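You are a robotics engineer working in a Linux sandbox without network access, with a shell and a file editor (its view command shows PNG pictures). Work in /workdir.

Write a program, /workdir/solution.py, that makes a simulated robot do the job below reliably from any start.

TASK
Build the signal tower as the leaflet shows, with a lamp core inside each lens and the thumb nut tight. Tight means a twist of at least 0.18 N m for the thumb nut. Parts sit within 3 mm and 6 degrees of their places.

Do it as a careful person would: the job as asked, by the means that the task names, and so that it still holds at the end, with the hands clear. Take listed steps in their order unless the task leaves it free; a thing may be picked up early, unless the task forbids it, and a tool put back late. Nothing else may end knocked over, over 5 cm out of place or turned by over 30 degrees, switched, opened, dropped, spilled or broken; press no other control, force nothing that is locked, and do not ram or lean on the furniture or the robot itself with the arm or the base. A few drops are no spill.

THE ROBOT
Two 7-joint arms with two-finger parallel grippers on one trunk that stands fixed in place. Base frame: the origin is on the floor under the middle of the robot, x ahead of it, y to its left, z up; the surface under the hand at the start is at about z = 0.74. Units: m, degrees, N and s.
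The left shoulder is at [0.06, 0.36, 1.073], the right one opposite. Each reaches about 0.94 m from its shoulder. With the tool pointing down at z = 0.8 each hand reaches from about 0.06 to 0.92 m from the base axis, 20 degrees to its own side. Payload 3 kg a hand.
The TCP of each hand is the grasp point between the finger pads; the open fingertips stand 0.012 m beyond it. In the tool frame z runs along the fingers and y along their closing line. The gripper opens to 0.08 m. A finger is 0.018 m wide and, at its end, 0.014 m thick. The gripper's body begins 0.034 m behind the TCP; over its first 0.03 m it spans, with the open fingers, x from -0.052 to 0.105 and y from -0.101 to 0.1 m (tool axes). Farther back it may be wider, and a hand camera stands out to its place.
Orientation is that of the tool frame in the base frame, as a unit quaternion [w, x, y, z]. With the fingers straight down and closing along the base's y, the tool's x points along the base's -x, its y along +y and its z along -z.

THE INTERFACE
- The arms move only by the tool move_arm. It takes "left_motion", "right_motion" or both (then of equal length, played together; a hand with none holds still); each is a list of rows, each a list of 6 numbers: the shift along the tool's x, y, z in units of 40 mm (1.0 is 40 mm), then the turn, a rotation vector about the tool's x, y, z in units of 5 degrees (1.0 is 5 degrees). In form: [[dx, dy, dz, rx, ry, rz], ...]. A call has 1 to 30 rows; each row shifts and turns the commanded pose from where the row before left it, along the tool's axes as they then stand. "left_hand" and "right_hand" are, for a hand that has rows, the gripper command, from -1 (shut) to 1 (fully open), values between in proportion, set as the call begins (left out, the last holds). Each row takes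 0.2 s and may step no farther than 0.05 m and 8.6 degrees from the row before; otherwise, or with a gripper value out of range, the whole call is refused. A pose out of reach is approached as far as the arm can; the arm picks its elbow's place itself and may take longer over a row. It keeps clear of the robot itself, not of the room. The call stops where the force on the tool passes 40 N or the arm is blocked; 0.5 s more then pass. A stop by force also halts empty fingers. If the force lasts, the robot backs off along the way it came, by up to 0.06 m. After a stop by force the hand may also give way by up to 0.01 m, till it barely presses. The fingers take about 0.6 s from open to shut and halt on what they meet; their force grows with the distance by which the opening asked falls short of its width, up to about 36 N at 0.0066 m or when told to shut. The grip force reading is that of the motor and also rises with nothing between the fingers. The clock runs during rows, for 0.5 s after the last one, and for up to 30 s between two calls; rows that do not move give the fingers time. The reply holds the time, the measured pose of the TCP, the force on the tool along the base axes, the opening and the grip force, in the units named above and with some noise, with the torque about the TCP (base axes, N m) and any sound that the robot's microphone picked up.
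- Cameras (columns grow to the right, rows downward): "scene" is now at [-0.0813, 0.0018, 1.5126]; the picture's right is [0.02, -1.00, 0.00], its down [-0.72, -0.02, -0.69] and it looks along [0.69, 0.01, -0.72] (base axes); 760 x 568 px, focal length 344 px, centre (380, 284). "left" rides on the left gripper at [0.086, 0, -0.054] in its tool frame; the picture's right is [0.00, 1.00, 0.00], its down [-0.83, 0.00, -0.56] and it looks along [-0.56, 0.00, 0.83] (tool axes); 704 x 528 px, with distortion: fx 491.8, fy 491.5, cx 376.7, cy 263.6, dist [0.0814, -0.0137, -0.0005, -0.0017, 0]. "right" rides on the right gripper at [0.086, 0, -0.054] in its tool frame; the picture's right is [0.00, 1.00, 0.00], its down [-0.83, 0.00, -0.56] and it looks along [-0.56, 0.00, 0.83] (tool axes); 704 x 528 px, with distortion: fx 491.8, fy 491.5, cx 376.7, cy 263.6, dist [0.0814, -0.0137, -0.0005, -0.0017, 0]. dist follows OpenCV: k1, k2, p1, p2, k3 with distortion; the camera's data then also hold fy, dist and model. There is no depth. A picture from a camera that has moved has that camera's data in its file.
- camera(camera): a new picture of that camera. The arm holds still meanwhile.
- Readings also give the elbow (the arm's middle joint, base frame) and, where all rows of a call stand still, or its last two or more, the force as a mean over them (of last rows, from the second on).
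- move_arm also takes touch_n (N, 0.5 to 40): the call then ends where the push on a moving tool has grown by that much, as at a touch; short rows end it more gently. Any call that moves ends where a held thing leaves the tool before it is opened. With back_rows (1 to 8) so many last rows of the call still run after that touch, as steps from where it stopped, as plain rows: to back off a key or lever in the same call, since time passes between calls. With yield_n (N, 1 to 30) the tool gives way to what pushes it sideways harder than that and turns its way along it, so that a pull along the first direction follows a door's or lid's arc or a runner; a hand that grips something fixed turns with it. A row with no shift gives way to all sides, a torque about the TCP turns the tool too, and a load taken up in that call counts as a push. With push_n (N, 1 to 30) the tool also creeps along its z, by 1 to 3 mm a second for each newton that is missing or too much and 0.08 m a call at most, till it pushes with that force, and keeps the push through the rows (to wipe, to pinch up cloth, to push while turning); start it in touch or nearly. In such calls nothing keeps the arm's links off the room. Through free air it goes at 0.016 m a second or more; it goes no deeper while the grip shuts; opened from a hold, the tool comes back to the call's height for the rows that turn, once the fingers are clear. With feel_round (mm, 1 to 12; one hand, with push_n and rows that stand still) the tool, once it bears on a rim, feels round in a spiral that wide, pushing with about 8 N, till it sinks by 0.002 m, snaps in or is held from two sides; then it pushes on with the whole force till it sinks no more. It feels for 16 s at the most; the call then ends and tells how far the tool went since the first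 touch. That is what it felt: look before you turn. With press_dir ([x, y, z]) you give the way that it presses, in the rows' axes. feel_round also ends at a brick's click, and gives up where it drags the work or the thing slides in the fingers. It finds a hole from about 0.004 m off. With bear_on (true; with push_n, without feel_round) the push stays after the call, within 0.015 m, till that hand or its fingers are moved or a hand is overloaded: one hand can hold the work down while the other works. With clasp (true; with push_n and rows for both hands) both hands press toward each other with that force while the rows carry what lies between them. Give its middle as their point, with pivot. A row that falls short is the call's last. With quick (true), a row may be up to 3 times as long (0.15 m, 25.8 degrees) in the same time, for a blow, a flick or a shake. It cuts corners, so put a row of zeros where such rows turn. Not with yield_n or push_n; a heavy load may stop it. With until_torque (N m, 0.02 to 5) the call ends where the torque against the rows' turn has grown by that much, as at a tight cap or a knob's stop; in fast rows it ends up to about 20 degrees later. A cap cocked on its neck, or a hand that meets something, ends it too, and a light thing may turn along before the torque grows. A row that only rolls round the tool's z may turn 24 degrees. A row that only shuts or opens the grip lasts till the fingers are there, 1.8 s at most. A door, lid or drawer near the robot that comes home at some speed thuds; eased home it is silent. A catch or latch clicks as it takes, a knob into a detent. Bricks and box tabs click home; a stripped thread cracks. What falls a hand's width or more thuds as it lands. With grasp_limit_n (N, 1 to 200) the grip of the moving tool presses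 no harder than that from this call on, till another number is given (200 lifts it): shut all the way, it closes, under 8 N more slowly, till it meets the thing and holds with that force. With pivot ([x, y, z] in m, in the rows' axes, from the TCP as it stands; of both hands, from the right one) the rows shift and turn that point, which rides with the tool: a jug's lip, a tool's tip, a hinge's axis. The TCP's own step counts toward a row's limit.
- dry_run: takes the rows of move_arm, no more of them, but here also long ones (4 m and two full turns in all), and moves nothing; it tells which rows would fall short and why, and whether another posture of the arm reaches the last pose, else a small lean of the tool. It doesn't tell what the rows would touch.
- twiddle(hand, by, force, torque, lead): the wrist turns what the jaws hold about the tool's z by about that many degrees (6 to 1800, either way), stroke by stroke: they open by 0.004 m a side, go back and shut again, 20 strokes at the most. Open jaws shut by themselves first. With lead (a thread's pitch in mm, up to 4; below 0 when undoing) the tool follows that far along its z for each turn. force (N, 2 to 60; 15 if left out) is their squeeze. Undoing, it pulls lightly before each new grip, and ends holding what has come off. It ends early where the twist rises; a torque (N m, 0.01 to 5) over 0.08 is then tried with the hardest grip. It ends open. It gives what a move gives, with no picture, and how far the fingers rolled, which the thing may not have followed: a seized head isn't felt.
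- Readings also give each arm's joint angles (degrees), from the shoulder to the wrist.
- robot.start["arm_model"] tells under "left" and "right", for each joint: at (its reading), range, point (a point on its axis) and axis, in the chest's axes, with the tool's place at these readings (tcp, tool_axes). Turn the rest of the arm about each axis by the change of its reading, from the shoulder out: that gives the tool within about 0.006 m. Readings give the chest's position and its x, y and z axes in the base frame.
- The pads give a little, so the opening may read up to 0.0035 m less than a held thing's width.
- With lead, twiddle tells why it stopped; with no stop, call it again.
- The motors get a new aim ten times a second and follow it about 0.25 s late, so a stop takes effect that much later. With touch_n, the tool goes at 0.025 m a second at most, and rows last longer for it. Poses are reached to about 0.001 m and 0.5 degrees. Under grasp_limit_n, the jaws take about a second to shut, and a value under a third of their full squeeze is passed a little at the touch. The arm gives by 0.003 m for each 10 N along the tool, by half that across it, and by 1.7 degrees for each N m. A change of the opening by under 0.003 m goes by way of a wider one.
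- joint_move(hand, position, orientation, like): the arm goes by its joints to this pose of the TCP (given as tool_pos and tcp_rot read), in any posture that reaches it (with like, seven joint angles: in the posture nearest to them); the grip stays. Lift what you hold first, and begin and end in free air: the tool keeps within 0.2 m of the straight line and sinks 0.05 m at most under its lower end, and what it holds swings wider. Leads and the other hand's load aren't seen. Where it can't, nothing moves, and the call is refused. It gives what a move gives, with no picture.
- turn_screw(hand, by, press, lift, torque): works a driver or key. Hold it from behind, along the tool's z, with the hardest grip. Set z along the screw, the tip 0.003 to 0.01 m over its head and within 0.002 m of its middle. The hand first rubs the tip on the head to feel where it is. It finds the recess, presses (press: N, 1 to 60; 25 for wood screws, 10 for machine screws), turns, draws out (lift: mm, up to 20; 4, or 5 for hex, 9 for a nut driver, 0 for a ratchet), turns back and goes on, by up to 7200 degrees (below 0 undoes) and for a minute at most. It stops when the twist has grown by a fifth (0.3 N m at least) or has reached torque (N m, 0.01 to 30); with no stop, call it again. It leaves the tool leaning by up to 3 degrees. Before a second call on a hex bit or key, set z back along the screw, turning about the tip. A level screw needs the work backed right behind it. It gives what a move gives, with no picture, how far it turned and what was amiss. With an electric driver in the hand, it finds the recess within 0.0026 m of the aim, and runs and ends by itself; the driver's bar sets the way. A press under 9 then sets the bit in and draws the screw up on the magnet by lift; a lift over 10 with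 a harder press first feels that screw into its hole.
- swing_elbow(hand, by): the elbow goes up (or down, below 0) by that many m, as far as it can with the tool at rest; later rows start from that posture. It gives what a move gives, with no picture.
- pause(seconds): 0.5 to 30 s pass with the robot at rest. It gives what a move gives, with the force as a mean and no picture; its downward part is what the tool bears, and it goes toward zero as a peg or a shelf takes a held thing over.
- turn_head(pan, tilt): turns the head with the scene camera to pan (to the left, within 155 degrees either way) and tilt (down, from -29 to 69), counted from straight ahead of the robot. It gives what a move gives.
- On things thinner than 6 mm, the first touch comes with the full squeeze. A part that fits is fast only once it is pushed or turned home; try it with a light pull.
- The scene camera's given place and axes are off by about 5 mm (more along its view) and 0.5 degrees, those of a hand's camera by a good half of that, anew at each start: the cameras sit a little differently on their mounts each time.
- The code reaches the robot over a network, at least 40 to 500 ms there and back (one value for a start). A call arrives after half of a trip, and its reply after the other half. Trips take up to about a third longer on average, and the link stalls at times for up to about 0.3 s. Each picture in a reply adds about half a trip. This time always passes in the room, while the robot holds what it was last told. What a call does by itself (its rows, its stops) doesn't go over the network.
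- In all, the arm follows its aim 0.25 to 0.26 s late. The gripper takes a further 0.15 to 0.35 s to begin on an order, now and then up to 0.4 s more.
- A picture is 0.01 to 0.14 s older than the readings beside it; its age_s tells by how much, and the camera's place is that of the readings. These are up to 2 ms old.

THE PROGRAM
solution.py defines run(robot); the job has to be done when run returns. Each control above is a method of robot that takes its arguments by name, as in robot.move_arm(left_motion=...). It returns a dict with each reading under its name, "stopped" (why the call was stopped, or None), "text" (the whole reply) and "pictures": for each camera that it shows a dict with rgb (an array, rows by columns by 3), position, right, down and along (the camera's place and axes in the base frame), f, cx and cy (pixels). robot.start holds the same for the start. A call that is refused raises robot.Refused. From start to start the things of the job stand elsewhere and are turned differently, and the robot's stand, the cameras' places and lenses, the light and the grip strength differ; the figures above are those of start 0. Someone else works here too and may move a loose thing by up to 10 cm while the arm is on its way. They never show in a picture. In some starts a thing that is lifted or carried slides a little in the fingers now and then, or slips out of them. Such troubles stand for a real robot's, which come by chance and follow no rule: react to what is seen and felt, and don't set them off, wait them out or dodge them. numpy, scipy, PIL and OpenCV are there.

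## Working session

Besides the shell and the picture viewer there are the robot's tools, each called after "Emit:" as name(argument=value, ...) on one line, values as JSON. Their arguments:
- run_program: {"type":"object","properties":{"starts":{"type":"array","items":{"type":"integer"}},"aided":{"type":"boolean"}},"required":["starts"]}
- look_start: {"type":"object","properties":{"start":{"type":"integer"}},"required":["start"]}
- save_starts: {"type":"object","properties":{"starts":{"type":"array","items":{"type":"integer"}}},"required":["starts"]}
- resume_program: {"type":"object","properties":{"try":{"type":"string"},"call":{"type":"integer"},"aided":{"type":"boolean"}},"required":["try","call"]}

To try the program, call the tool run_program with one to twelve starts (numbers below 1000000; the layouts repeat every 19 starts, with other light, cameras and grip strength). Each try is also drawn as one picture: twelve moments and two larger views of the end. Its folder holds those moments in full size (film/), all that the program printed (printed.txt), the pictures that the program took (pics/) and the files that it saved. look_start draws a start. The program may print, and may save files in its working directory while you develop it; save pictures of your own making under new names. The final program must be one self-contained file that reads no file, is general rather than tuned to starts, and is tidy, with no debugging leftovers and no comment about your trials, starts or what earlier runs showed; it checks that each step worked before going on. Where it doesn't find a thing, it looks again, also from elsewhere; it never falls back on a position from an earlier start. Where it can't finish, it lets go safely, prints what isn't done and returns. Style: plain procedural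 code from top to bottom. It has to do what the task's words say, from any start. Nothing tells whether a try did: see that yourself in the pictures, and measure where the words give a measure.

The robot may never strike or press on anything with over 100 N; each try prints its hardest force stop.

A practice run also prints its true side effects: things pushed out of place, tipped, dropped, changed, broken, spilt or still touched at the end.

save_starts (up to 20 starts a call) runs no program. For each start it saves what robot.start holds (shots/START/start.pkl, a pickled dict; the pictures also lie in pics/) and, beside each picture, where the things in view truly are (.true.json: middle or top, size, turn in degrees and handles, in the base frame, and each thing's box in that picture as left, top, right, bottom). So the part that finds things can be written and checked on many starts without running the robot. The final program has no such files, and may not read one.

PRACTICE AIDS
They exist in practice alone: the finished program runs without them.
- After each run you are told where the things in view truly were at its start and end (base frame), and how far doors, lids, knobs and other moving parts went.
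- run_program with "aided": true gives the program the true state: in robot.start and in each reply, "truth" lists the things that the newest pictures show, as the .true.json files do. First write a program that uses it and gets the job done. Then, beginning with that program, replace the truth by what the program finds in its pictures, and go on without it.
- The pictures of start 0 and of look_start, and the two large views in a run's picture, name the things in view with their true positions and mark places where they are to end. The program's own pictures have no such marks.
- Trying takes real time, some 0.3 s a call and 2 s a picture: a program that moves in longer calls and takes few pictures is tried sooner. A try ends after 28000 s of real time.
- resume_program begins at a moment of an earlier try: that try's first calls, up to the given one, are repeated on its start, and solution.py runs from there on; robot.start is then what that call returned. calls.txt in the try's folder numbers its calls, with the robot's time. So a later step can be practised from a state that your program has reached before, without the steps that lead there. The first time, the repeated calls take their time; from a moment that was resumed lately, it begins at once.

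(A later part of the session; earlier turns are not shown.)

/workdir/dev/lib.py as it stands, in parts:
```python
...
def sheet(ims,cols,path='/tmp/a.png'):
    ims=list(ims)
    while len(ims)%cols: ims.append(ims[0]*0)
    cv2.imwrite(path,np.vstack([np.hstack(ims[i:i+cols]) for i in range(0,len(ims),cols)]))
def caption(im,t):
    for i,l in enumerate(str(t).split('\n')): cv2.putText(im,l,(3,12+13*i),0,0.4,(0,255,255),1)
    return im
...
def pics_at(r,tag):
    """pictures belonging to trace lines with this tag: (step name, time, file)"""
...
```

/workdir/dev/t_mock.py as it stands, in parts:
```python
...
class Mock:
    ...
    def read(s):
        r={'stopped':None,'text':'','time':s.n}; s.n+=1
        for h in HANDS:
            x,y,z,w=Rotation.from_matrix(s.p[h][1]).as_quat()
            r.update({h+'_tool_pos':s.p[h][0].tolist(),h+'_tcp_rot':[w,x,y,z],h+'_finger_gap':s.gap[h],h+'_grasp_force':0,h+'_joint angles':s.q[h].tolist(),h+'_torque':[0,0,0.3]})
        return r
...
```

```bash
cd /workdir; cp solution.py /tmp/sol_016.py; grep -H "^Step\|^Not done\|^Getting" runs/016_*/printed.txt | cut -c10-170; echo; sed -n '/===== step 10/,$p' runs/016_start23/printed.txt | grep -v "SETTLED\|ROD" | cut -c1-210 | head -70
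```

```text
start22/printed.txt:Step 3, divider disc: the divider disc is no longer where it was
start23/printed.txt:Step 10, top cover: the top cover slipped out of the fingers
start23/printed.txt:Step 11, thumb nut: the thumb nut slipped out of the fingers
start23/printed.txt:Step 11, thumb nut: the thumb nut is no longer where it was
start23/printed.txt:Step 11, thumb nut: no thumb nut was found where a hand can take it
start23/printed.txt:Step 11, thumb nut: the thumb nut is no longer where it was
start23/printed.txt:Step 11, thumb nut: the thumb nut is no longer where it was
start23/printed.txt:Step 11, thumb nut: the thumb nut is no longer where it was
start23/printed.txt:Not done: the thumb nut could not be put in place
start24/printed.txt:Step 1, lamp core: the lamp core is no longer where it was
start24/printed.txt:Step 6, divider disc: the divider disc slipped out of the fingers
start28/printed.txt:Step 1, lamp core: the lamp core slipped out of the fingers
start29/printed.txt:Step 11, thumb nut: the thumb nut is no longer where it was
start34/printed.txt:Step 9, buzzer: the left arm did not get to where it should
start34/printed.txt:Step 9, buzzer: the left arm did not get to where it should
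start34/printed.txt:Step 9, buzzer: the right arm did not get to where it should
start34/printed.txt:Step 9, buzzer: the buzzer slipped out of the fingers
start35/printed.txt:Step 3, divider disc: the divider disc slipped out of the fingers
start35/printed.txt:Step 7, lamp core: the lamp core is no longer where it was
start35/printed.txt:Step 10, top cover: the left arm did not get to where it should
start35/printed.txt:Step 10, top cover: the top cover slipped out of the fingers

===== step 10 thumb nut
 467.6 PLAN THUMB NUT cost=58.151 hand=left heading=100 lean=0 aside=0.0 roll=0 name=thumb nut goal heading=110 at=[0.553, 0.06, 0.74]
   470.7 move l n=9 p=[553.8, 60.5, 980.7] hd=100 ln=0.2 gap=42.7 F=[-0.9, -0.7, -1.0] T=0.0 q=[8, 12, 24, 118, -6, 51, -45] {'left_hand': 0.08}  
   472.7 move l n=7 p=[554.1, 59.7, 799.4] hd=100 ln=-0.4 gap=42.7 F=[0.2, -0.4, 0.2] T=-0.02 q=[13, 32, 17, 120, -18, 30, -37]   
 472.7 LAST LOOK moved=[-1.968, -1.096, 0.287] scores=[0.9]
   473.9 move l n=2 p=[551.1, 59.4, 796.5] hd=100 ln=-0.4 gap=42.7 F=[0.4, 0.5, -0.2] T=0.04 q=[14, 32, 17, 120, -18, 29, -36]   
   476.2 move l n=2 p=[551.3, 59.5, 757.8] hd=100 ln=0.2 gap=42.7 F=[-0.3, -0.3, 0.0] T=-0.06 q=[16, 38, 14, 118, -20, 26, -35] {'touch_n': 5}  
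   477.2 move l n=2 p=[551.9, 59.4, 756.4] hd=100 ln=0.2 gap=42.7 F=[-0.6, 0.0, 0.5] T=0.0 q=[16, 38, 14, 118, -20, 26, -35]   
   478.7 move l n=1 p=[551.8, 59.5, 756.4] hd=100 ln=0.1 gap=25.3 F=[0.6, -0.2, -0.2] T=0.0 q=[15, 38, 14, 118, -20, 26, -35] {'grasp_limit_n': 20.0, 'left_hand': -1.0}  
   480.7 move l n=13 p=[552.4, 59.6, 963.4] hd=100 ln=-0.2 gap=0.0 F=[-0.9, 0.1, 0.9] T=-0.01 q=[8, 13, 24, 120, -7, 48, -44]  STOP stopped in row 7 (left hand): the held thing left the tool; the commanded pose
Step 11, thumb nut: the thumb nut slipped out of the fingers
   481.7 move l n=1 p=[551.7, 60.1, 962.8] hd=100 ln=-0.2 gap=17.9 F=[0.0, -0.2, -0.1] T=-0.03 q=[8, 13, 24, 120, -7, 48, -44] {'grasp_limit_n': 20.0, 'left_hand': -0.55}  
   482.7 move l n=2 p=[551.8, 60.0, 980.0] hd=100 ln=-0.2 gap=17.9 F=[-0.5, -0.1, 0.6] T=-0.01 q=[8, 12, 24, 119, -6, 50, -45]   
   487.5 move l n=19 p=[689.6, 124.8, 979.7] hd=-0 ln=0.1 gap=79.5 F=[-0.2, 0.2, 0.5] T=-0.01 q=[-6, 30, 32, 95, -18, 60, -149] {'left_hand': 1.0}  
   490.8 move l n=13 p=[698.6, 116.8, 979.7] hd=80 ln=0.2 gap=79.5 F=[0.6, 0.0, -0.7] T=-0.01 q=[5, 30, 19, 92, -11, 61, -73] {'left_hand': 1.0}  
 490.8 SEAT score=0.101 off=[-0.108, -0.058, -0.22] tilt=1.592
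   495.1 move l n=16 p=[457.7, 482.9, 1077.9] hd=-180 ln=-0.1 gap=79.5 F=[-0.2, -0.1, -0.5] T=-0.02 q=[-15, -23, -2, 142, 0, 62, -16]   
   497.1 move l n=7 p=[469.5, 323.4, 1110.4] hd=180 ln=0.0 gap=79.5 F=[0.0, -0.1, -0.1] T=-0.01 q=[-6, -26, 10, 139, 5, 67, 1] {'left_hand': 1.0}  
   499.5 move r n=8 p=[468.7, -134.9, 1109.4] hd=-180 ln=-0.1 gap=79.9 F=[0.5, 0.8, -0.5] T=0.0 q=[28, -16, 1, 130, 0, 66, 28] {'right_hand': 1.0}  
   501.6 move l n=7 p=[620.6, 323.4, 1110.5] hd=-180 ln=14.8 gap=79.5 F=[0.7, 1.0, -0.4] T=-0.02 q=[-6, 10, 11, 97, 0, 87, 5] {'left_hand': 1.0}  
   503.7 move r n=7 p=[620.8, -138.1, 1110.4] hd=180 ln=15.4 gap=79.9 F=[0.3, -1.0, 0.4] T=-0.03 q=[22, 18, -3, 86, 6, 90, 19] {'right_hand': 1.0}  
 503.7 STOCK name=thumb nut place=[0.571, 0.09, 0.741] seen={'thumb nut': [0.63, 0.57, 0.5]}
 503.7 LEAFLET merit=0.79 place=[0.837, 0.133, 0.74] sin=0.026
 503.7 PLAN THUMB NUT cost=62.948 hand=left heading=160 lean=0 aside=0.0 roll=0 name=thumb nut goal heading=110 at=[0.571, 0.09, 0.74]
   509.1 move r n=9 p=[460.4, -357.8, 1079.8] hd=180 ln=-0.1 gap=79.9 F=[-0.5, -0.3, -0.1] T=0.0 q=[14, -27, -12, 144, -6, 62, 6]   
   511.7 move l n=10 p=[571.0, 88.9, 978.9] hd=160 ln=0.1 gap=43.3 F=[0.2, -0.5, 0.1] T=-0.02 q=[8, 12, 21, 118, -6, 51, 12] {'left_hand': 0.08}  
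   513.7 move l n=7 p=[569.3, 91.3, 801.2] hd=160 ln=0.3 gap=43.3 F=[0.4, 0.3, 0.3] T=0.0 q=[11, 32, 16, 120, -17, 31, 20]   
 513.7 LAST LOOK moved=[2.509, 2.486, -0.453] scores=[0.45]
Step 11, thumb nut: the thumb nut is no longer where it was
   515.6 move l n=6 p=[568.3, 90.7, 980.3] hd=160 ln=0.3 gap=43.3 F=[0.7, -0.6, 0.3] T=-0.04 q=[6, 12, 22, 119, -6, 51, 12]   
   519.0 move l n=14 p=[462.2, 484.8, 1078.7] hd=180 ln=-0.1 gap=43.3 F=[-1.4, 1.3, 0.4] T=-0.03 q=[-16, -22, -2, 141, 0, 61, -17]   
   520.3 move l n=3 p=[435.0, 462.5, 1110.3] hd=180 ln=-0.2 gap=79.8 F=[-0.5, -0.8, 0.1] T=-0.01 q=[-16, -30, 1, 142, 1, 67, -16] {'left_hand': 1.0}  
   522.6 move r n=8 p=[434.0, -136.1, 1109.1] hd=-180 ln=-0.2 gap=79.9 F=[-0.5, -0.4, 0.4] T=0.0 q=[24, -21, 6, 135, 2, 66, 29] {'right_hand': 1.0}  
   524.9 move l n=7 p=[618.4, 464.3, 1109.4] hd=-180 ln=15.3 gap=79.8 F=[0.2, 0.2, -0.1] T=0.0 q=[-13, 12, 4, 95, -4, 88, -8] {'left_hand': 1.0}  
   527.1 move r n=7 p=[620.2, -136.1, 1110.7] hd=180 ln=15.1 gap=79.9 F=[0.5, -0.8, -0.1] T=-0.03 q=[19, 18, 1, 86, 5, 90, 20] {'right_hand': 1.0}  
 527.1 LEAFLET merit=0.876 place=[0.837, 0.133, 0.74] sin=0.017
Step 11, thumb nut: no thumb nut was found where a hand can take it
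   530.6 move r n=2 p=[619.9, -136.0, 1111.1] hd=180 ln=14.9 gap=79.9 F=[-0.8, -0.1, 0.5] T=-0.02 q=[19, 18, 1, 87, 5, 90, 20]   
   531.6 move l n=2 p=[618.4, 464.4, 1109.2] hd=-180 ln=15.3 gap=79.8 F=[-0.3, 0.9, -0.1] T=0.0 q=[-13, 12, 4, 95, -4, 88, -8]   
   533.6 move l n=7 p=[461.0, 482.2, 1079.9] hd=180 ln=-0.3 gap=79.8 F=[-0.1, -0.2, -0.2] T=-0.02 q=[-16, -23, 0, 141, 0, 62, -17]   
   536.1 move r n=9 p=[459.8, -356.8, 1079.3] hd=180 ln=0.2 gap=79.9 F=[-0.7, 0.0, 0.0] T=0.0 q=[10, -26, -9, 144, -4, 62, 4]   
   538.4 move l n=8 p=[434.7, 253.4, 1110.6] hd=-180 ln=0.1 gap=79.8 F=[0.4, -0.5, 0.4] T=-0.03 q=[-5, -31, 18, 142, 10, 68, 7] {'left_hand': 1.0}  
   540.3 move r n=6 p=[435.3, -206.9, 1110.5] hd=180 ln=-0.2 gap=79.9 F=[0.8, 0.2, 0.0] T=0.01 q=[17, -27, 4, 140, 2, 67, 20] {'right_hand': 1.0}  
   542.5 move l n=7 p=[620.5, 255.2, 1110.0] hd=180 ln=15.1 gap=79.8 F=[-0.6, 0.1, -0.1] T=0.01 q=[-6, 12, 18, 95, -1, 88, 12] {'left_hand': 1.0}  
   544.7 move r n=7 p=[619.3, -205.7, 1109.4] hd=180 ln=14.9 gap=79.9 F=[0.0, 0.1, -0.4] T=-0.02 q=[14, 14, 0, 93, 4, 88, 14] {'right_hand': 1.0}  
 544.7 STOCK name=thumb nut place=[0.57, 0.092, 0.739] seen={'thumb nut': [0.69, 0.62]}
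 544.7 LEAFLET merit=0.707 place=[0.837, 0.129, 0.74] sin=0.026
 544.7 PLAN THUMB NUT cost=63.708 hand=left heading=50 lean=0 aside=0.0 roll=0 name=thumb nut goal heading=110 at=[0.57, 0.092, 0.74]
   550.9 move r n=9 p=[460.8, -357.3, 1081.8] hd=-180 ln=0.1 gap=79.9 F=[0.2, 0.5, 0.1] T=0.02 q=[6, -26, -6, 144, -3, 63, 2]   
   555.5 move l n=20 p=[569.8, 92.4, 979.4] hd=50 ln=0.4 gap=43.1 F=[-0.2, -0.5, 0.2] T=0.01 q=[-7, 13, 36, 119, -10, 51, -95] {'left_hand': 0.08}  
   557.5 move l n=7 p=[568.9, 91.1, 801.7] hd=50 ln=-0.2 gap=43.1 F=[0.2, -0.2, 0.4] T=-0.01 q=[0, 34, 27, 120, -28, 32, -83]   
 557.5 LAST LOOK moved=[-3.162, -1.84, -0.467] scores=[0.38]
Step 11, thumb nut: the thumb nut is no longer where it was
   559.5 move l n=6 p=[568.1, 92.4, 980.1] hd=50 ln=-0.3 gap=43.1 F=[0.4, 0.2, -0.4] T=0.01 q=[-10, 13, 39, 119, -10, 51, -95]   
   564.4 move l n=21 p=[460.3, 481.5, 1079.8] hd=-180 ln=-0.0 gap=43.1 F=[0.3, -0.3, -1.1] T=0.01 q=[-33, -24, 15, 141, 7, 62, -22]   
   566.5 move l n=7 p=[469.1, 324.0, 1110.6] hd=180 ln=0.1 gap=80.0 F=[0.6, 0.1, 0.8] T=-0.02 q=[-25, -29, 26, 139, 13, 68, -6] {'left_hand': 1.0}  
   568.8 move r n=8 p=[470.2, -136.1, 1109.8] hd=180 ln=-0.2 gap=79.9 F=[0.3, -0.1, 0.3] T=-0.01 q=[16, -16, 12, 130, 3, 66, 26] {'right_hand': 1.0}  
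   571.0 move l n=7 p=[620.5, 323.4, 1108.4] hd=-180 ln=14.8 gap=80.0 F=[-0.6, 0.3, 0.1] T=0.0 q=[-23, 12, 29, 97, -4, 87, 7] {'left_hand': 1.0}  
   573.2 move r n=7 p=[619.9, -135.9, 1110.5] hd=180 ln=15.1 gap=79.9 F=[-0.5, -0.8, -0.2] T=0.01 q=[13, 18, 8, 87, 3, 89, 21] {'right_hand': 1.0}  
 573.2 STOCK name=thumb nut place=[0.571, 0.095, 0.739] seen={'thumb nut': [0.63, 0.61, 0.53, 0.52]}
 573.2 LEAFLET merit=0.811 place=[0.837, 0.137, 0.74] sin=0.017
 573.2 PLAN THUMB NUT cost=65.193 hand=left heading=180 lean=0 aside=0.0 roll=0 name=thumb nut goal heading=110 at=[0.571, 0.095, 0.74]
   578.4 move r n=9 p=[459.9, -357.1, 1080.6] hd=180 ln=-0.2 gap=79.9 F=[-0.5, 0.8, -0.4] T=-0.01 q=[5, -26, -4, 144, -2, 62, 2]   
   581.2 move l n=11 p=[569.7, 94.1, 981.4] hd=180 ln=0.1 gap=43.2 F=[1.2, -0.3, 0.0] T=-0.04 q=[-8, 13, 37, 119, -10, 52, 35] {'left_hand': 0.08}  
   583.4 move l n=7 p=[572.1, 95.9, 800.0] hd=-180 ln=0.1 gap=43.2 F=[0.6, 0.2, 0.6] T=-0.01 q=[0, 34, 26, 120, -28, 32, 46]   
 583.4 LAST LOOK moved=[1.31, -1.1, 0.015] scores=[0.51]
Step 11, thumb nut: the thumb nut is no longer where it was
   585.3 move l n=6 p=[572.1, 95.0, 980.3] hd=-180 ln=0.0 gap=43.2 F=[-0.4, -0.9, 0.7] T=-0.02 q=[-8, 13, 36, 119, -10, 51, 34]   
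   588.8 move l n=14 p=[461.6, 483.8, 1080.0] hd=180 ln=-0.1 gap=43.2 F=[-0.8, -0.5, 0.2] T=-0.02 q=[-31, -23, 13, 141, 6, 62, -22]   
   590.0 move l n=3 p=[435.2, 463.4, 1109.6] hd=180 ln=0.0 gap=80.0 F=[0.3, -0.5, 0.1] T=0.0 q=[-29, -30, 12, 142, 7, 68, -21] {'left_hand': 1.0}  
```

```bash
cd /workdir; grep -H "WRUNG" runs/016_*/printed.txt | cut -c10-170; grep -H "leant" runs/016_*/printed.txt | cut -c1-60 | head; grep -H "IN HAND WIDE" runs/016_*/printed.txt | cut -c10-150
```

```text
start14/printed.txt: 608.2 WRUNG twists=[0.1, 0.09, 0.15, 0.15, 0.16, 0.14, 0.15, 0.13, 0.07, 0.07, 0.16, 0.12, 0.12, 0.14, 0.16]
start14/printed.txt: 629.3 WRUNG twists=[0.21, 0.13, 0.13, 0.14, 0.07, 0.1, 0.04, 0.04, 0.0, 0.03, 0.14, 0.19, 0.11, 0.11, 0.08]
start14/printed.txt: 649.0 WRUNG twists=[0.17, 0.19, 0.16, 0.14, 0.16, 0.08, 0.08, 0.05, 0.02, 0.02, 0.15, 0.25, 0.17, 0.14, 0.09]
start14/printed.txt: 670.0 WRUNG twists=[0.04, 0.07, 0.23, 0.27, 0.13, 0.15, 0.05, 0.06, 0.12, 0.07, 0.05, 0.04, 0.13, 0.24, 0.11]
start14/printed.txt: 691.2 WRUNG twists=[0.1, -0.02, 0.12, 0.18, 0.13, 0.19, 0.15, 0.08, 0.09, 0.01, 0.01, 0.04, -0.04, 0.21, 0.18]
start22/printed.txt: 622.1 WRUNG twists=[-0.01, 0.0, -0.04, -0.03, -0.03, 0.04, 0.03, -0.06, 0.03, 0.03, 0.0, 0.01, 0.06, 0.09, 0.04]
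start22/printed.txt: 641.9 WRUNG twists=[0.13, 0.17, 0.14, 0.16, 0.18, 0.09, 0.12, 0.21, 0.15, 0.15, 0.12, 0.15, 0.15, 0.13, 0.17]
start22/printed.txt: 652.2 WRUNG twists=[0.15, 0.36, 0.49]
start24/printed.txt: 925.4 WRUNG twists=[0.17, 0.11, 0.17, 0.11, 0.24, 0.18, 0.29, 0.23, 0.23, 0.2, 0.28, 0.29]
start25/printed.txt: 666.7 WRUNG twists=[-0.01, 0.0, 0.04, -0.03, 0.03, 0.01, -0.02, -0.02, -0.01, 0.04, -0.02, -0.01, 0.04, -0.04, -0.02]
start25/printed.txt: 687.0 WRUNG twists=[0.12, 0.07, 0.08, 0.11, 0.06, 0.08, 0.08, 0.09, 0.06, 0.06, 0.11, 0.14, 0.15, 0.16, 0.08]
start25/printed.txt: 706.8 WRUNG twists=[0.17, 0.19, 0.16, 0.23, 0.25, 0.19, 0.13, 0.12, 0.1, 0.08, -0.02, -0.01, 0.18, 0.14, 0.25]
start25/printed.txt: 715.1 WRUNG twists=[0.28, 0.27]
start28/printed.txt: 781.5 WRUNG twists=[0.02, -0.01, -0.03, -0.01, 0.0, 0.01, 0.01, -0.05, 0.0, -0.02, 0.04, 0.0, 0.03, 0.02, 0.03]
start28/printed.txt: 810.0 WRUNG twists=[0.18, 0.07, 0.13, 0.15, 0.11, 0.16, 0.17, 0.12, 0.19, 0.18, 0.15, 0.06, 0.1, 0.08, 0.09]
start28/printed.txt: 836.7 WRUNG twists=[0.15, 0.02, 0.03, 0.0, -0.01, 0.2, 0.23, 0.23, 0.16, 0.18, 0.13, 0.17, 0.11, 0.08, 0.03]
start28/printed.txt: 862.4 WRUNG twists=[0.23, 0.12, 0.11, 0.11, 0.05, -0.05, 0.16, 0.26, 0.2, 0.11, 0.18, 0.18, 0.06, 0.07, 0.11]
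start29/printed.txt: 690.6 WRUNG twists=[-0.03, 0.02, 0.0, -0.07, 0.0, 0.01, 0.01, -0.04, -0.01, -0.05, -0.02, 0.03, 0.03, -0.01, 0.09]
start29/printed.txt: 714.0 WRUNG twists=[0.06, 0.18, 0.17, 0.15, 0.15, 0.16, 0.08, 0.11, 0.16, 0.13, 0.14, 0.15, 0.19, 0.21, 0.2]
start29/printed.txt: 724.6 WRUNG twists=[0.32, 0.41]
start30/printed.txt: 656.4 WRUNG twists=[0.23, 0.12, 0.16, 0.19, 0.23, 0.09, 0.22, 0.34]
start31/printed.txt: 686.7 WRUNG twists=[0.13, 0.14, 0.16, 0.11, 0.12, 0.17, 0.22, 0.18, 0.22, 0.12, 0.24, 0.19, 0.24, 0.29, 0.19]
start31/printed.txt: 698.0 WRUNG twists=[0.15, 0.09, -0.05, 0.1, 0.29, 0.25]
start31/printed.txt: 710.3 WRUNG twists=[0.19, 0.06, 0.12, 0.06, -0.03, 0.19, 0.21, 0.36]
start34/printed.txt: 758.4 WRUNG twists=[-0.02, 0.02, 0.02, 0.02, 0.02, 0.04, 0.0, 0.02, 0.03, -0.01, -0.03, -0.02, 0.03, 0.02, 0.03]
start34/printed.txt: 779.9 WRUNG twists=[0.09, 0.13, 0.1, 0.09, 0.11, 0.08, -0.02, 0.05, 0.1, 0.13, 0.11, 0.12, 0.12, 0.1, 0.16]
start34/printed.txt: 793.8 WRUNG twists=[0.28, 0.23, 0.09, 0.02, -0.03, 0.17, 0.26, 0.34]
start35/printed.txt: 821.9 WRUNG twists=[0.09, 0.12, 0.12, 0.12, 0.13, 0.14, 0.18, 0.12, 0.17, 0.12, 0.17, 0.16, 0.15, 0.13, 0.22]
start35/printed.txt: 847.3 WRUNG twists=[0.21, 0.22, 0.14, 0.12, 0.12, 0.12, 0.02, -0.05, 0.07, 0.26, 0.24, 0.28, 0.22, 0.16, 0.1]
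start35/printed.txt: 873.1 WRUNG twists=[0.24, 0.17, 0.1, 0.13, 0.14, 0.1, 0.0, -0.02, 0.04, 0.2, 0.23, 0.16, 0.14, 0.22, 0.2]
start35/printed.txt: 883.0 WRUNG twists=[0.26, 0.34]
start36/printed.txt: 668.9 WRUNG twists=[0.13, 0.19, 0.13, 0.13, 0.17, 0.22, 0.17, 0.22, 0.14, 0.26, 0.13, 0.23, 0.2, 0.24, 0.25]
start36/printed.txt: 680.0 WRUNG twists=[0.01, 0.22, 0.29, 0.43]
start22/printed.txt:  92.5 IN HAND WIDE score=0.765 shift=[0.509, 0.114, -1.9] tilt=2.174
start24/printed.txt: 201.6 IN HAND WIDE score=0.69 shift=[0.092, -0.058, -0.21] tilt=-0.235
start24/printed.txt: 266.9 IN HAND WIDE score=0.679 shift=[-0.637, 0.011, 0.166] tilt=0.165
start25/printed.txt: 135.9 IN HAND WIDE score=0.673 shift=[-0.006, 0.035, 0.052] tilt=0.185
start28/printed.txt: 428.3 IN HAND WIDE score=0.576 shift=[-1.083, -0.047, -0.205] tilt=-1.428
start30/printed.txt: 236.4 IN HAND WIDE score=0.817 shift=[0.355, -0.098, 5.18] tilt=0.413
start31/printed.txt: 193.9 IN HAND WIDE score=0.647 shift=[-0.404, 0.031, -0.693] tilt=-0.689
start34/printed.txt: 274.6 IN HAND WIDE score=0.805 shift=[-9.93, -0.031, 4.176] tilt=-2.904
start34/printed.txt: 378.9 IN HAND WIDE score=0.684 shift=[0.229, -0.252, -1.577] tilt=-3.396
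start36/printed.txt: 341.9 IN HAND WIDE score=0.783 shift=[-0.169, -0.046, -1.615] tilt=-0.422
```

```bash
cd /workdir; for s in 23 24 28 34 35; do echo "== $s"; grep -B5 "^Step.*\(slipped\|did not get\)" runs/016_start$s/printed.txt | grep -v "SETTLED\|ROD\|^--" | sed 's/F=\[[^]]*\] T=[^ ]* //; s/; the commanded.*//' | cut -c1-200; done
```

```text
== 23
   410.5 move l n=3 p=[590.6, 429.8, 757.5] hd=170 ln=15.0 gap=67.9 q=[4, 36, -11, 117, 4, 42, -18] {'touch_n': 5}  
   412.1 move l n=1 p=[590.6, 429.7, 757.5] hd=170 ln=15.0 gap=49.0 q=[4, 36, -11, 117, 4, 42, -18] {'grasp_limit_n': 20.0, 'left_hand': -1.0}  
   416.0 move l n=17 p=[695.3, 153.9, 980.9] hd=115 ln=14.5 gap=10.1 q=[19, 32, 2, 84, -11, 74, -40]  STOP stopped in row 17 (left hand): the held thing left the tool
Step 10, top cover: the top cover slipped out of the fingers
   476.2 move l n=2 p=[551.3, 59.5, 757.8] hd=100 ln=0.2 gap=42.7 q=[16, 38, 14, 118, -20, 26, -35] {'touch_n': 5}  
   477.2 move l n=2 p=[551.9, 59.4, 756.4] hd=100 ln=0.2 gap=42.7 q=[16, 38, 14, 118, -20, 26, -35]   
   478.7 move l n=1 p=[551.8, 59.5, 756.4] hd=100 ln=0.1 gap=25.3 q=[15, 38, 14, 118, -20, 26, -35] {'grasp_limit_n': 20.0, 'left_hand': -1.0}  
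   480.7 move l n=13 p=[552.4, 59.6, 963.4] hd=100 ln=-0.2 gap=0.0 q=[8, 13, 24, 120, -7, 48, -44]  STOP stopped in row 7 (left hand): the held thing left the tool
Step 11, thumb nut: the thumb nut slipped out of the fingers
== 24
   340.6 move l n=3 p=[521.5, 64.4, 757.7] hd=140 ln=14.9 gap=68.8 q=[25, 38, 8, 114, -9, 44, 0] {'touch_n': 5}  
   341.7 move l n=2 p=[522.4, 65.7, 755.8] hd=140 ln=14.9 gap=68.8 q=[25, 38, 8, 113, -9, 44, 0]   
   343.6 move l n=1 p=[522.4, 65.6, 756.0] hd=140 ln=14.9 gap=49.4 q=[25, 38, 8, 113, -9, 44, 0] {'grasp_limit_n': 20.0, 'left_hand': -1.0}  
   345.6 move l n=14 p=[523.9, 63.4, 951.6] hd=140 ln=14.8 gap=16.1 q=[23, 17, 11, 113, -5, 66, -3]  STOP stopped in row 7 (left hand): the held thing left the tool
Step 6, divider disc: the divider disc slipped out of the fingers
== 28
   144.9 move l n=2 p=[765.3, 357.4, 764.1] hd=130 ln=0.0 gap=39.8 q=[2, 52, -2, 86, 2, 42, -51] {'touch_n': 5}  
   146.2 move l n=2 p=[765.0, 357.6, 763.3] hd=130 ln=0.0 gap=39.8 q=[2, 52, -2, 86, 2, 42, -51]   
   148.7 move l n=1 p=[765.2, 356.7, 763.2] hd=130 ln=0.0 gap=21.7 q=[2, 52, -2, 86, 2, 42, -51] {'grasp_limit_n': 20.0, 'left_hand': -1.0}  
   150.9 move l n=16 p=[765.7, 356.7, 963.6] hd=130 ln=-0.1 gap=0.3 q=[3, 34, -4, 86, 2, 60, -51]  STOP stopped in row 7 (left hand): the held thing left the tool
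Step 1, lamp core: the lamp core slipped out of the fingers
== 34
===== step 8 buzzer
 386.4 PLAN BUZZER cost=43.151 hand=left heading=80 lean=0 aside=0.0 roll=0 name=buzzer goal heading=110 at=[0.505, -0.248, 0.74]
   392.0 move r n=21 p=[459.9, -382.6, 1079.8] hd=180 ln=-0.1 gap=67.8 q=[-32, -29, 26, 144, 14, 64, -15]   
   397.8 move l n=25 p=[504.9, -245.8, 979.5] hd=80 ln=0.2 gap=67.9 q=[19, 62, 66, 65, -54, 82, -25] {'left_hand': 0.7}  
   398.9 move l n=7 p=[505.5, -248.1, 979.9] hd=80 ln=0.1 gap=67.9 q=[19, 62, 65, 64, -54, 83, -25]   ['left hand out of reach, approached as far as the arm can: row 2 (row 2: the arm would meet the o
Step 9, buzzer: the left arm did not get to where it should
 417.5 LEAFLET merit=0.893 place=[0.794, 0.075, 0.74] sin=0.0
 417.5 PLAN BUZZER cost=34.922 hand=left heading=100 lean=0 aside=0.0 roll=0 name=buzzer goal heading=110 at=[0.506, -0.248, 0.74]
   428.8 move r n=9 p=[459.7, -382.6, 1080.4] hd=-180 ln=-0.2 gap=80.1 q=[-31, -29, 26, 144, 14, 64, -15]   
   433.7 move l n=20 p=[507.5, -247.3, 981.2] hd=100 ln=-0.2 gap=67.8 q=[20, 60, 61, 64, -49, 80, -7] {'left_hand': 0.7}  
   434.9 move l n=7 p=[506.3, -247.8, 965.8] hd=100 ln=0.2 gap=67.8 q=[21, 60, 60, 65, -50, 80, -7]   ['left hand out of reach, approached as far as the arm can: row 2 (row 2: the arm would meet the o
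Step 9, buzzer: the left arm did not get to where it should
   470.2 move r n=3 p=[507.4, -247.5, 765.9] hd=-100 ln=15.3 gap=67.7 q=[-21, 31, 34, 134, -55, 40, -21] {'touch_n': 5}  
   471.3 move r n=2 p=[506.1, -246.8, 765.0] hd=-100 ln=15.3 gap=67.7 q=[-21, 32, 34, 134, -55, 40, -21]   
   473.3 move r n=1 p=[506.3, -246.7, 764.5] hd=-100 ln=15.3 gap=49.2 q=[-20, 32, 34, 134, -55, 39, -21] {'grasp_limit_n': 20.0, 'right_hand': -1.0}  
   475.6 move r n=21 p=[505.1, -246.1, 969.5] hd=-100 ln=15.1 gap=29.3 q=[-34, -5, 52, 138, -12, 53, -55]  STOP stopped in row 8 (right hand): the held thing left the tool
Step 9, buzzer: the right arm did not get to where it should
   478.7 move r n=11 p=[517.6, -73.8, 979.7] hd=-130 ln=15.1 gap=0.5 q=[-16, 20, 53, 113, -20, 71, -3]   
Step 9, buzzer: the buzzer slipped out of the fingers
== 35
   180.7 move l n=2 p=[529.4, 103.1, 758.3] hd=140 ln=15.3 gap=68.8 q=[18, 36, 11, 116, -14, 44, -1] {'touch_n': 5}  
   182.0 move l n=2 p=[530.5, 101.9, 756.4] hd=140 ln=15.3 gap=68.8 q=[18, 37, 11, 116, -14, 44, -1]   
   184.5 move l n=1 p=[530.3, 101.7, 756.5] hd=140 ln=15.3 gap=50.1 q=[18, 37, 11, 116, -14, 44, -1] {'grasp_limit_n': 20.0, 'left_hand': -1.0}  
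   187.0 move l n=14 p=[529.9, 101.0, 977.2] hd=140 ln=14.6 gap=10.0 q=[15, 12, 15, 115, -6, 68, -6]  STOP stopped in row 8 (left hand): the held thing left the tool
Step 3, divider disc: the divider disc slipped out of the fingers
   517.6 move l n=3 p=[578.9, 319.7, 757.7] hd=160 ln=15.2 gap=68.0 q=[-19, 37, 23, 119, -27, 44, 4] {'touch_n': 5}  
   518.9 move l n=2 p=[577.9, 319.7, 756.9] hd=160 ln=15.2 gap=68.0 q=[-19, 37, 23, 119, -27, 44, 4]   
   522.1 move l n=1 p=[577.9, 319.5, 756.8] hd=160 ln=15.3 gap=49.1 q=[-19, 37, 23, 119, -27, 44, 5] {'grasp_limit_n': 20.0, 'left_hand': -1.0}  
   525.8 move l n=17 p=[645.1, 198.0, 981.6] hd=131 ln=16.0 gap=31.3 q=[-13, 27, 37, 98, -25, 75, -17]  STOP stopped in row 14 (left hand): the held thing left the tool
Step 10, top cover: the left arm did not get to where it should
   528.6 move l n=9 p=[522.0, -75.1, 978.6] hd=90 ln=15.7 gap=0.1 q=[10, 35, 46, 92, -35, 79, -25]   
Step 10, top cover: the top cover slipped out of the fingers
```

```bash
cd /workdir; grep -ho "'[^']*\(crack\|thud\|click\|heard\)[^']*'" runs/016_*/printed.txt | sort | uniq -c; grep -h "out of reach" runs/016_*/printed.txt | grep -o "\['.*" | cut -c1-260 | sed 's/[0-9.]\+/N/g' | sort | uniq -c | sort -rn | head -5; python3 - <<'E'
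exec(open('/workdir/dev/lib.py').read())
ims=[]
for r,want in (('016_start23','thumb nut'),('016_start23','top cover'),('016_start35','top cover'),('016_start34','buzzer')):
    L=[x for x in pics_at(r,'LAST LOOK') if x[0]==want]
    for st,t,f in (L[1:4] if want=='thumb nut' else L[-1:]):
        im=cv2.imread(f); ims.append(caption(cv2.resize(im[130:460,160:600],None,fx=1.1,fy=1.1),'%s %s %.0f'%(r,st,t)))
sheet(ims,3)
E
```

```text
     18 'heard: thud'
      2 ['left hand out of reach, approached as far as the arm can: row N (row N: the arm would meet the other arm; short by N m and N degrees)']
```

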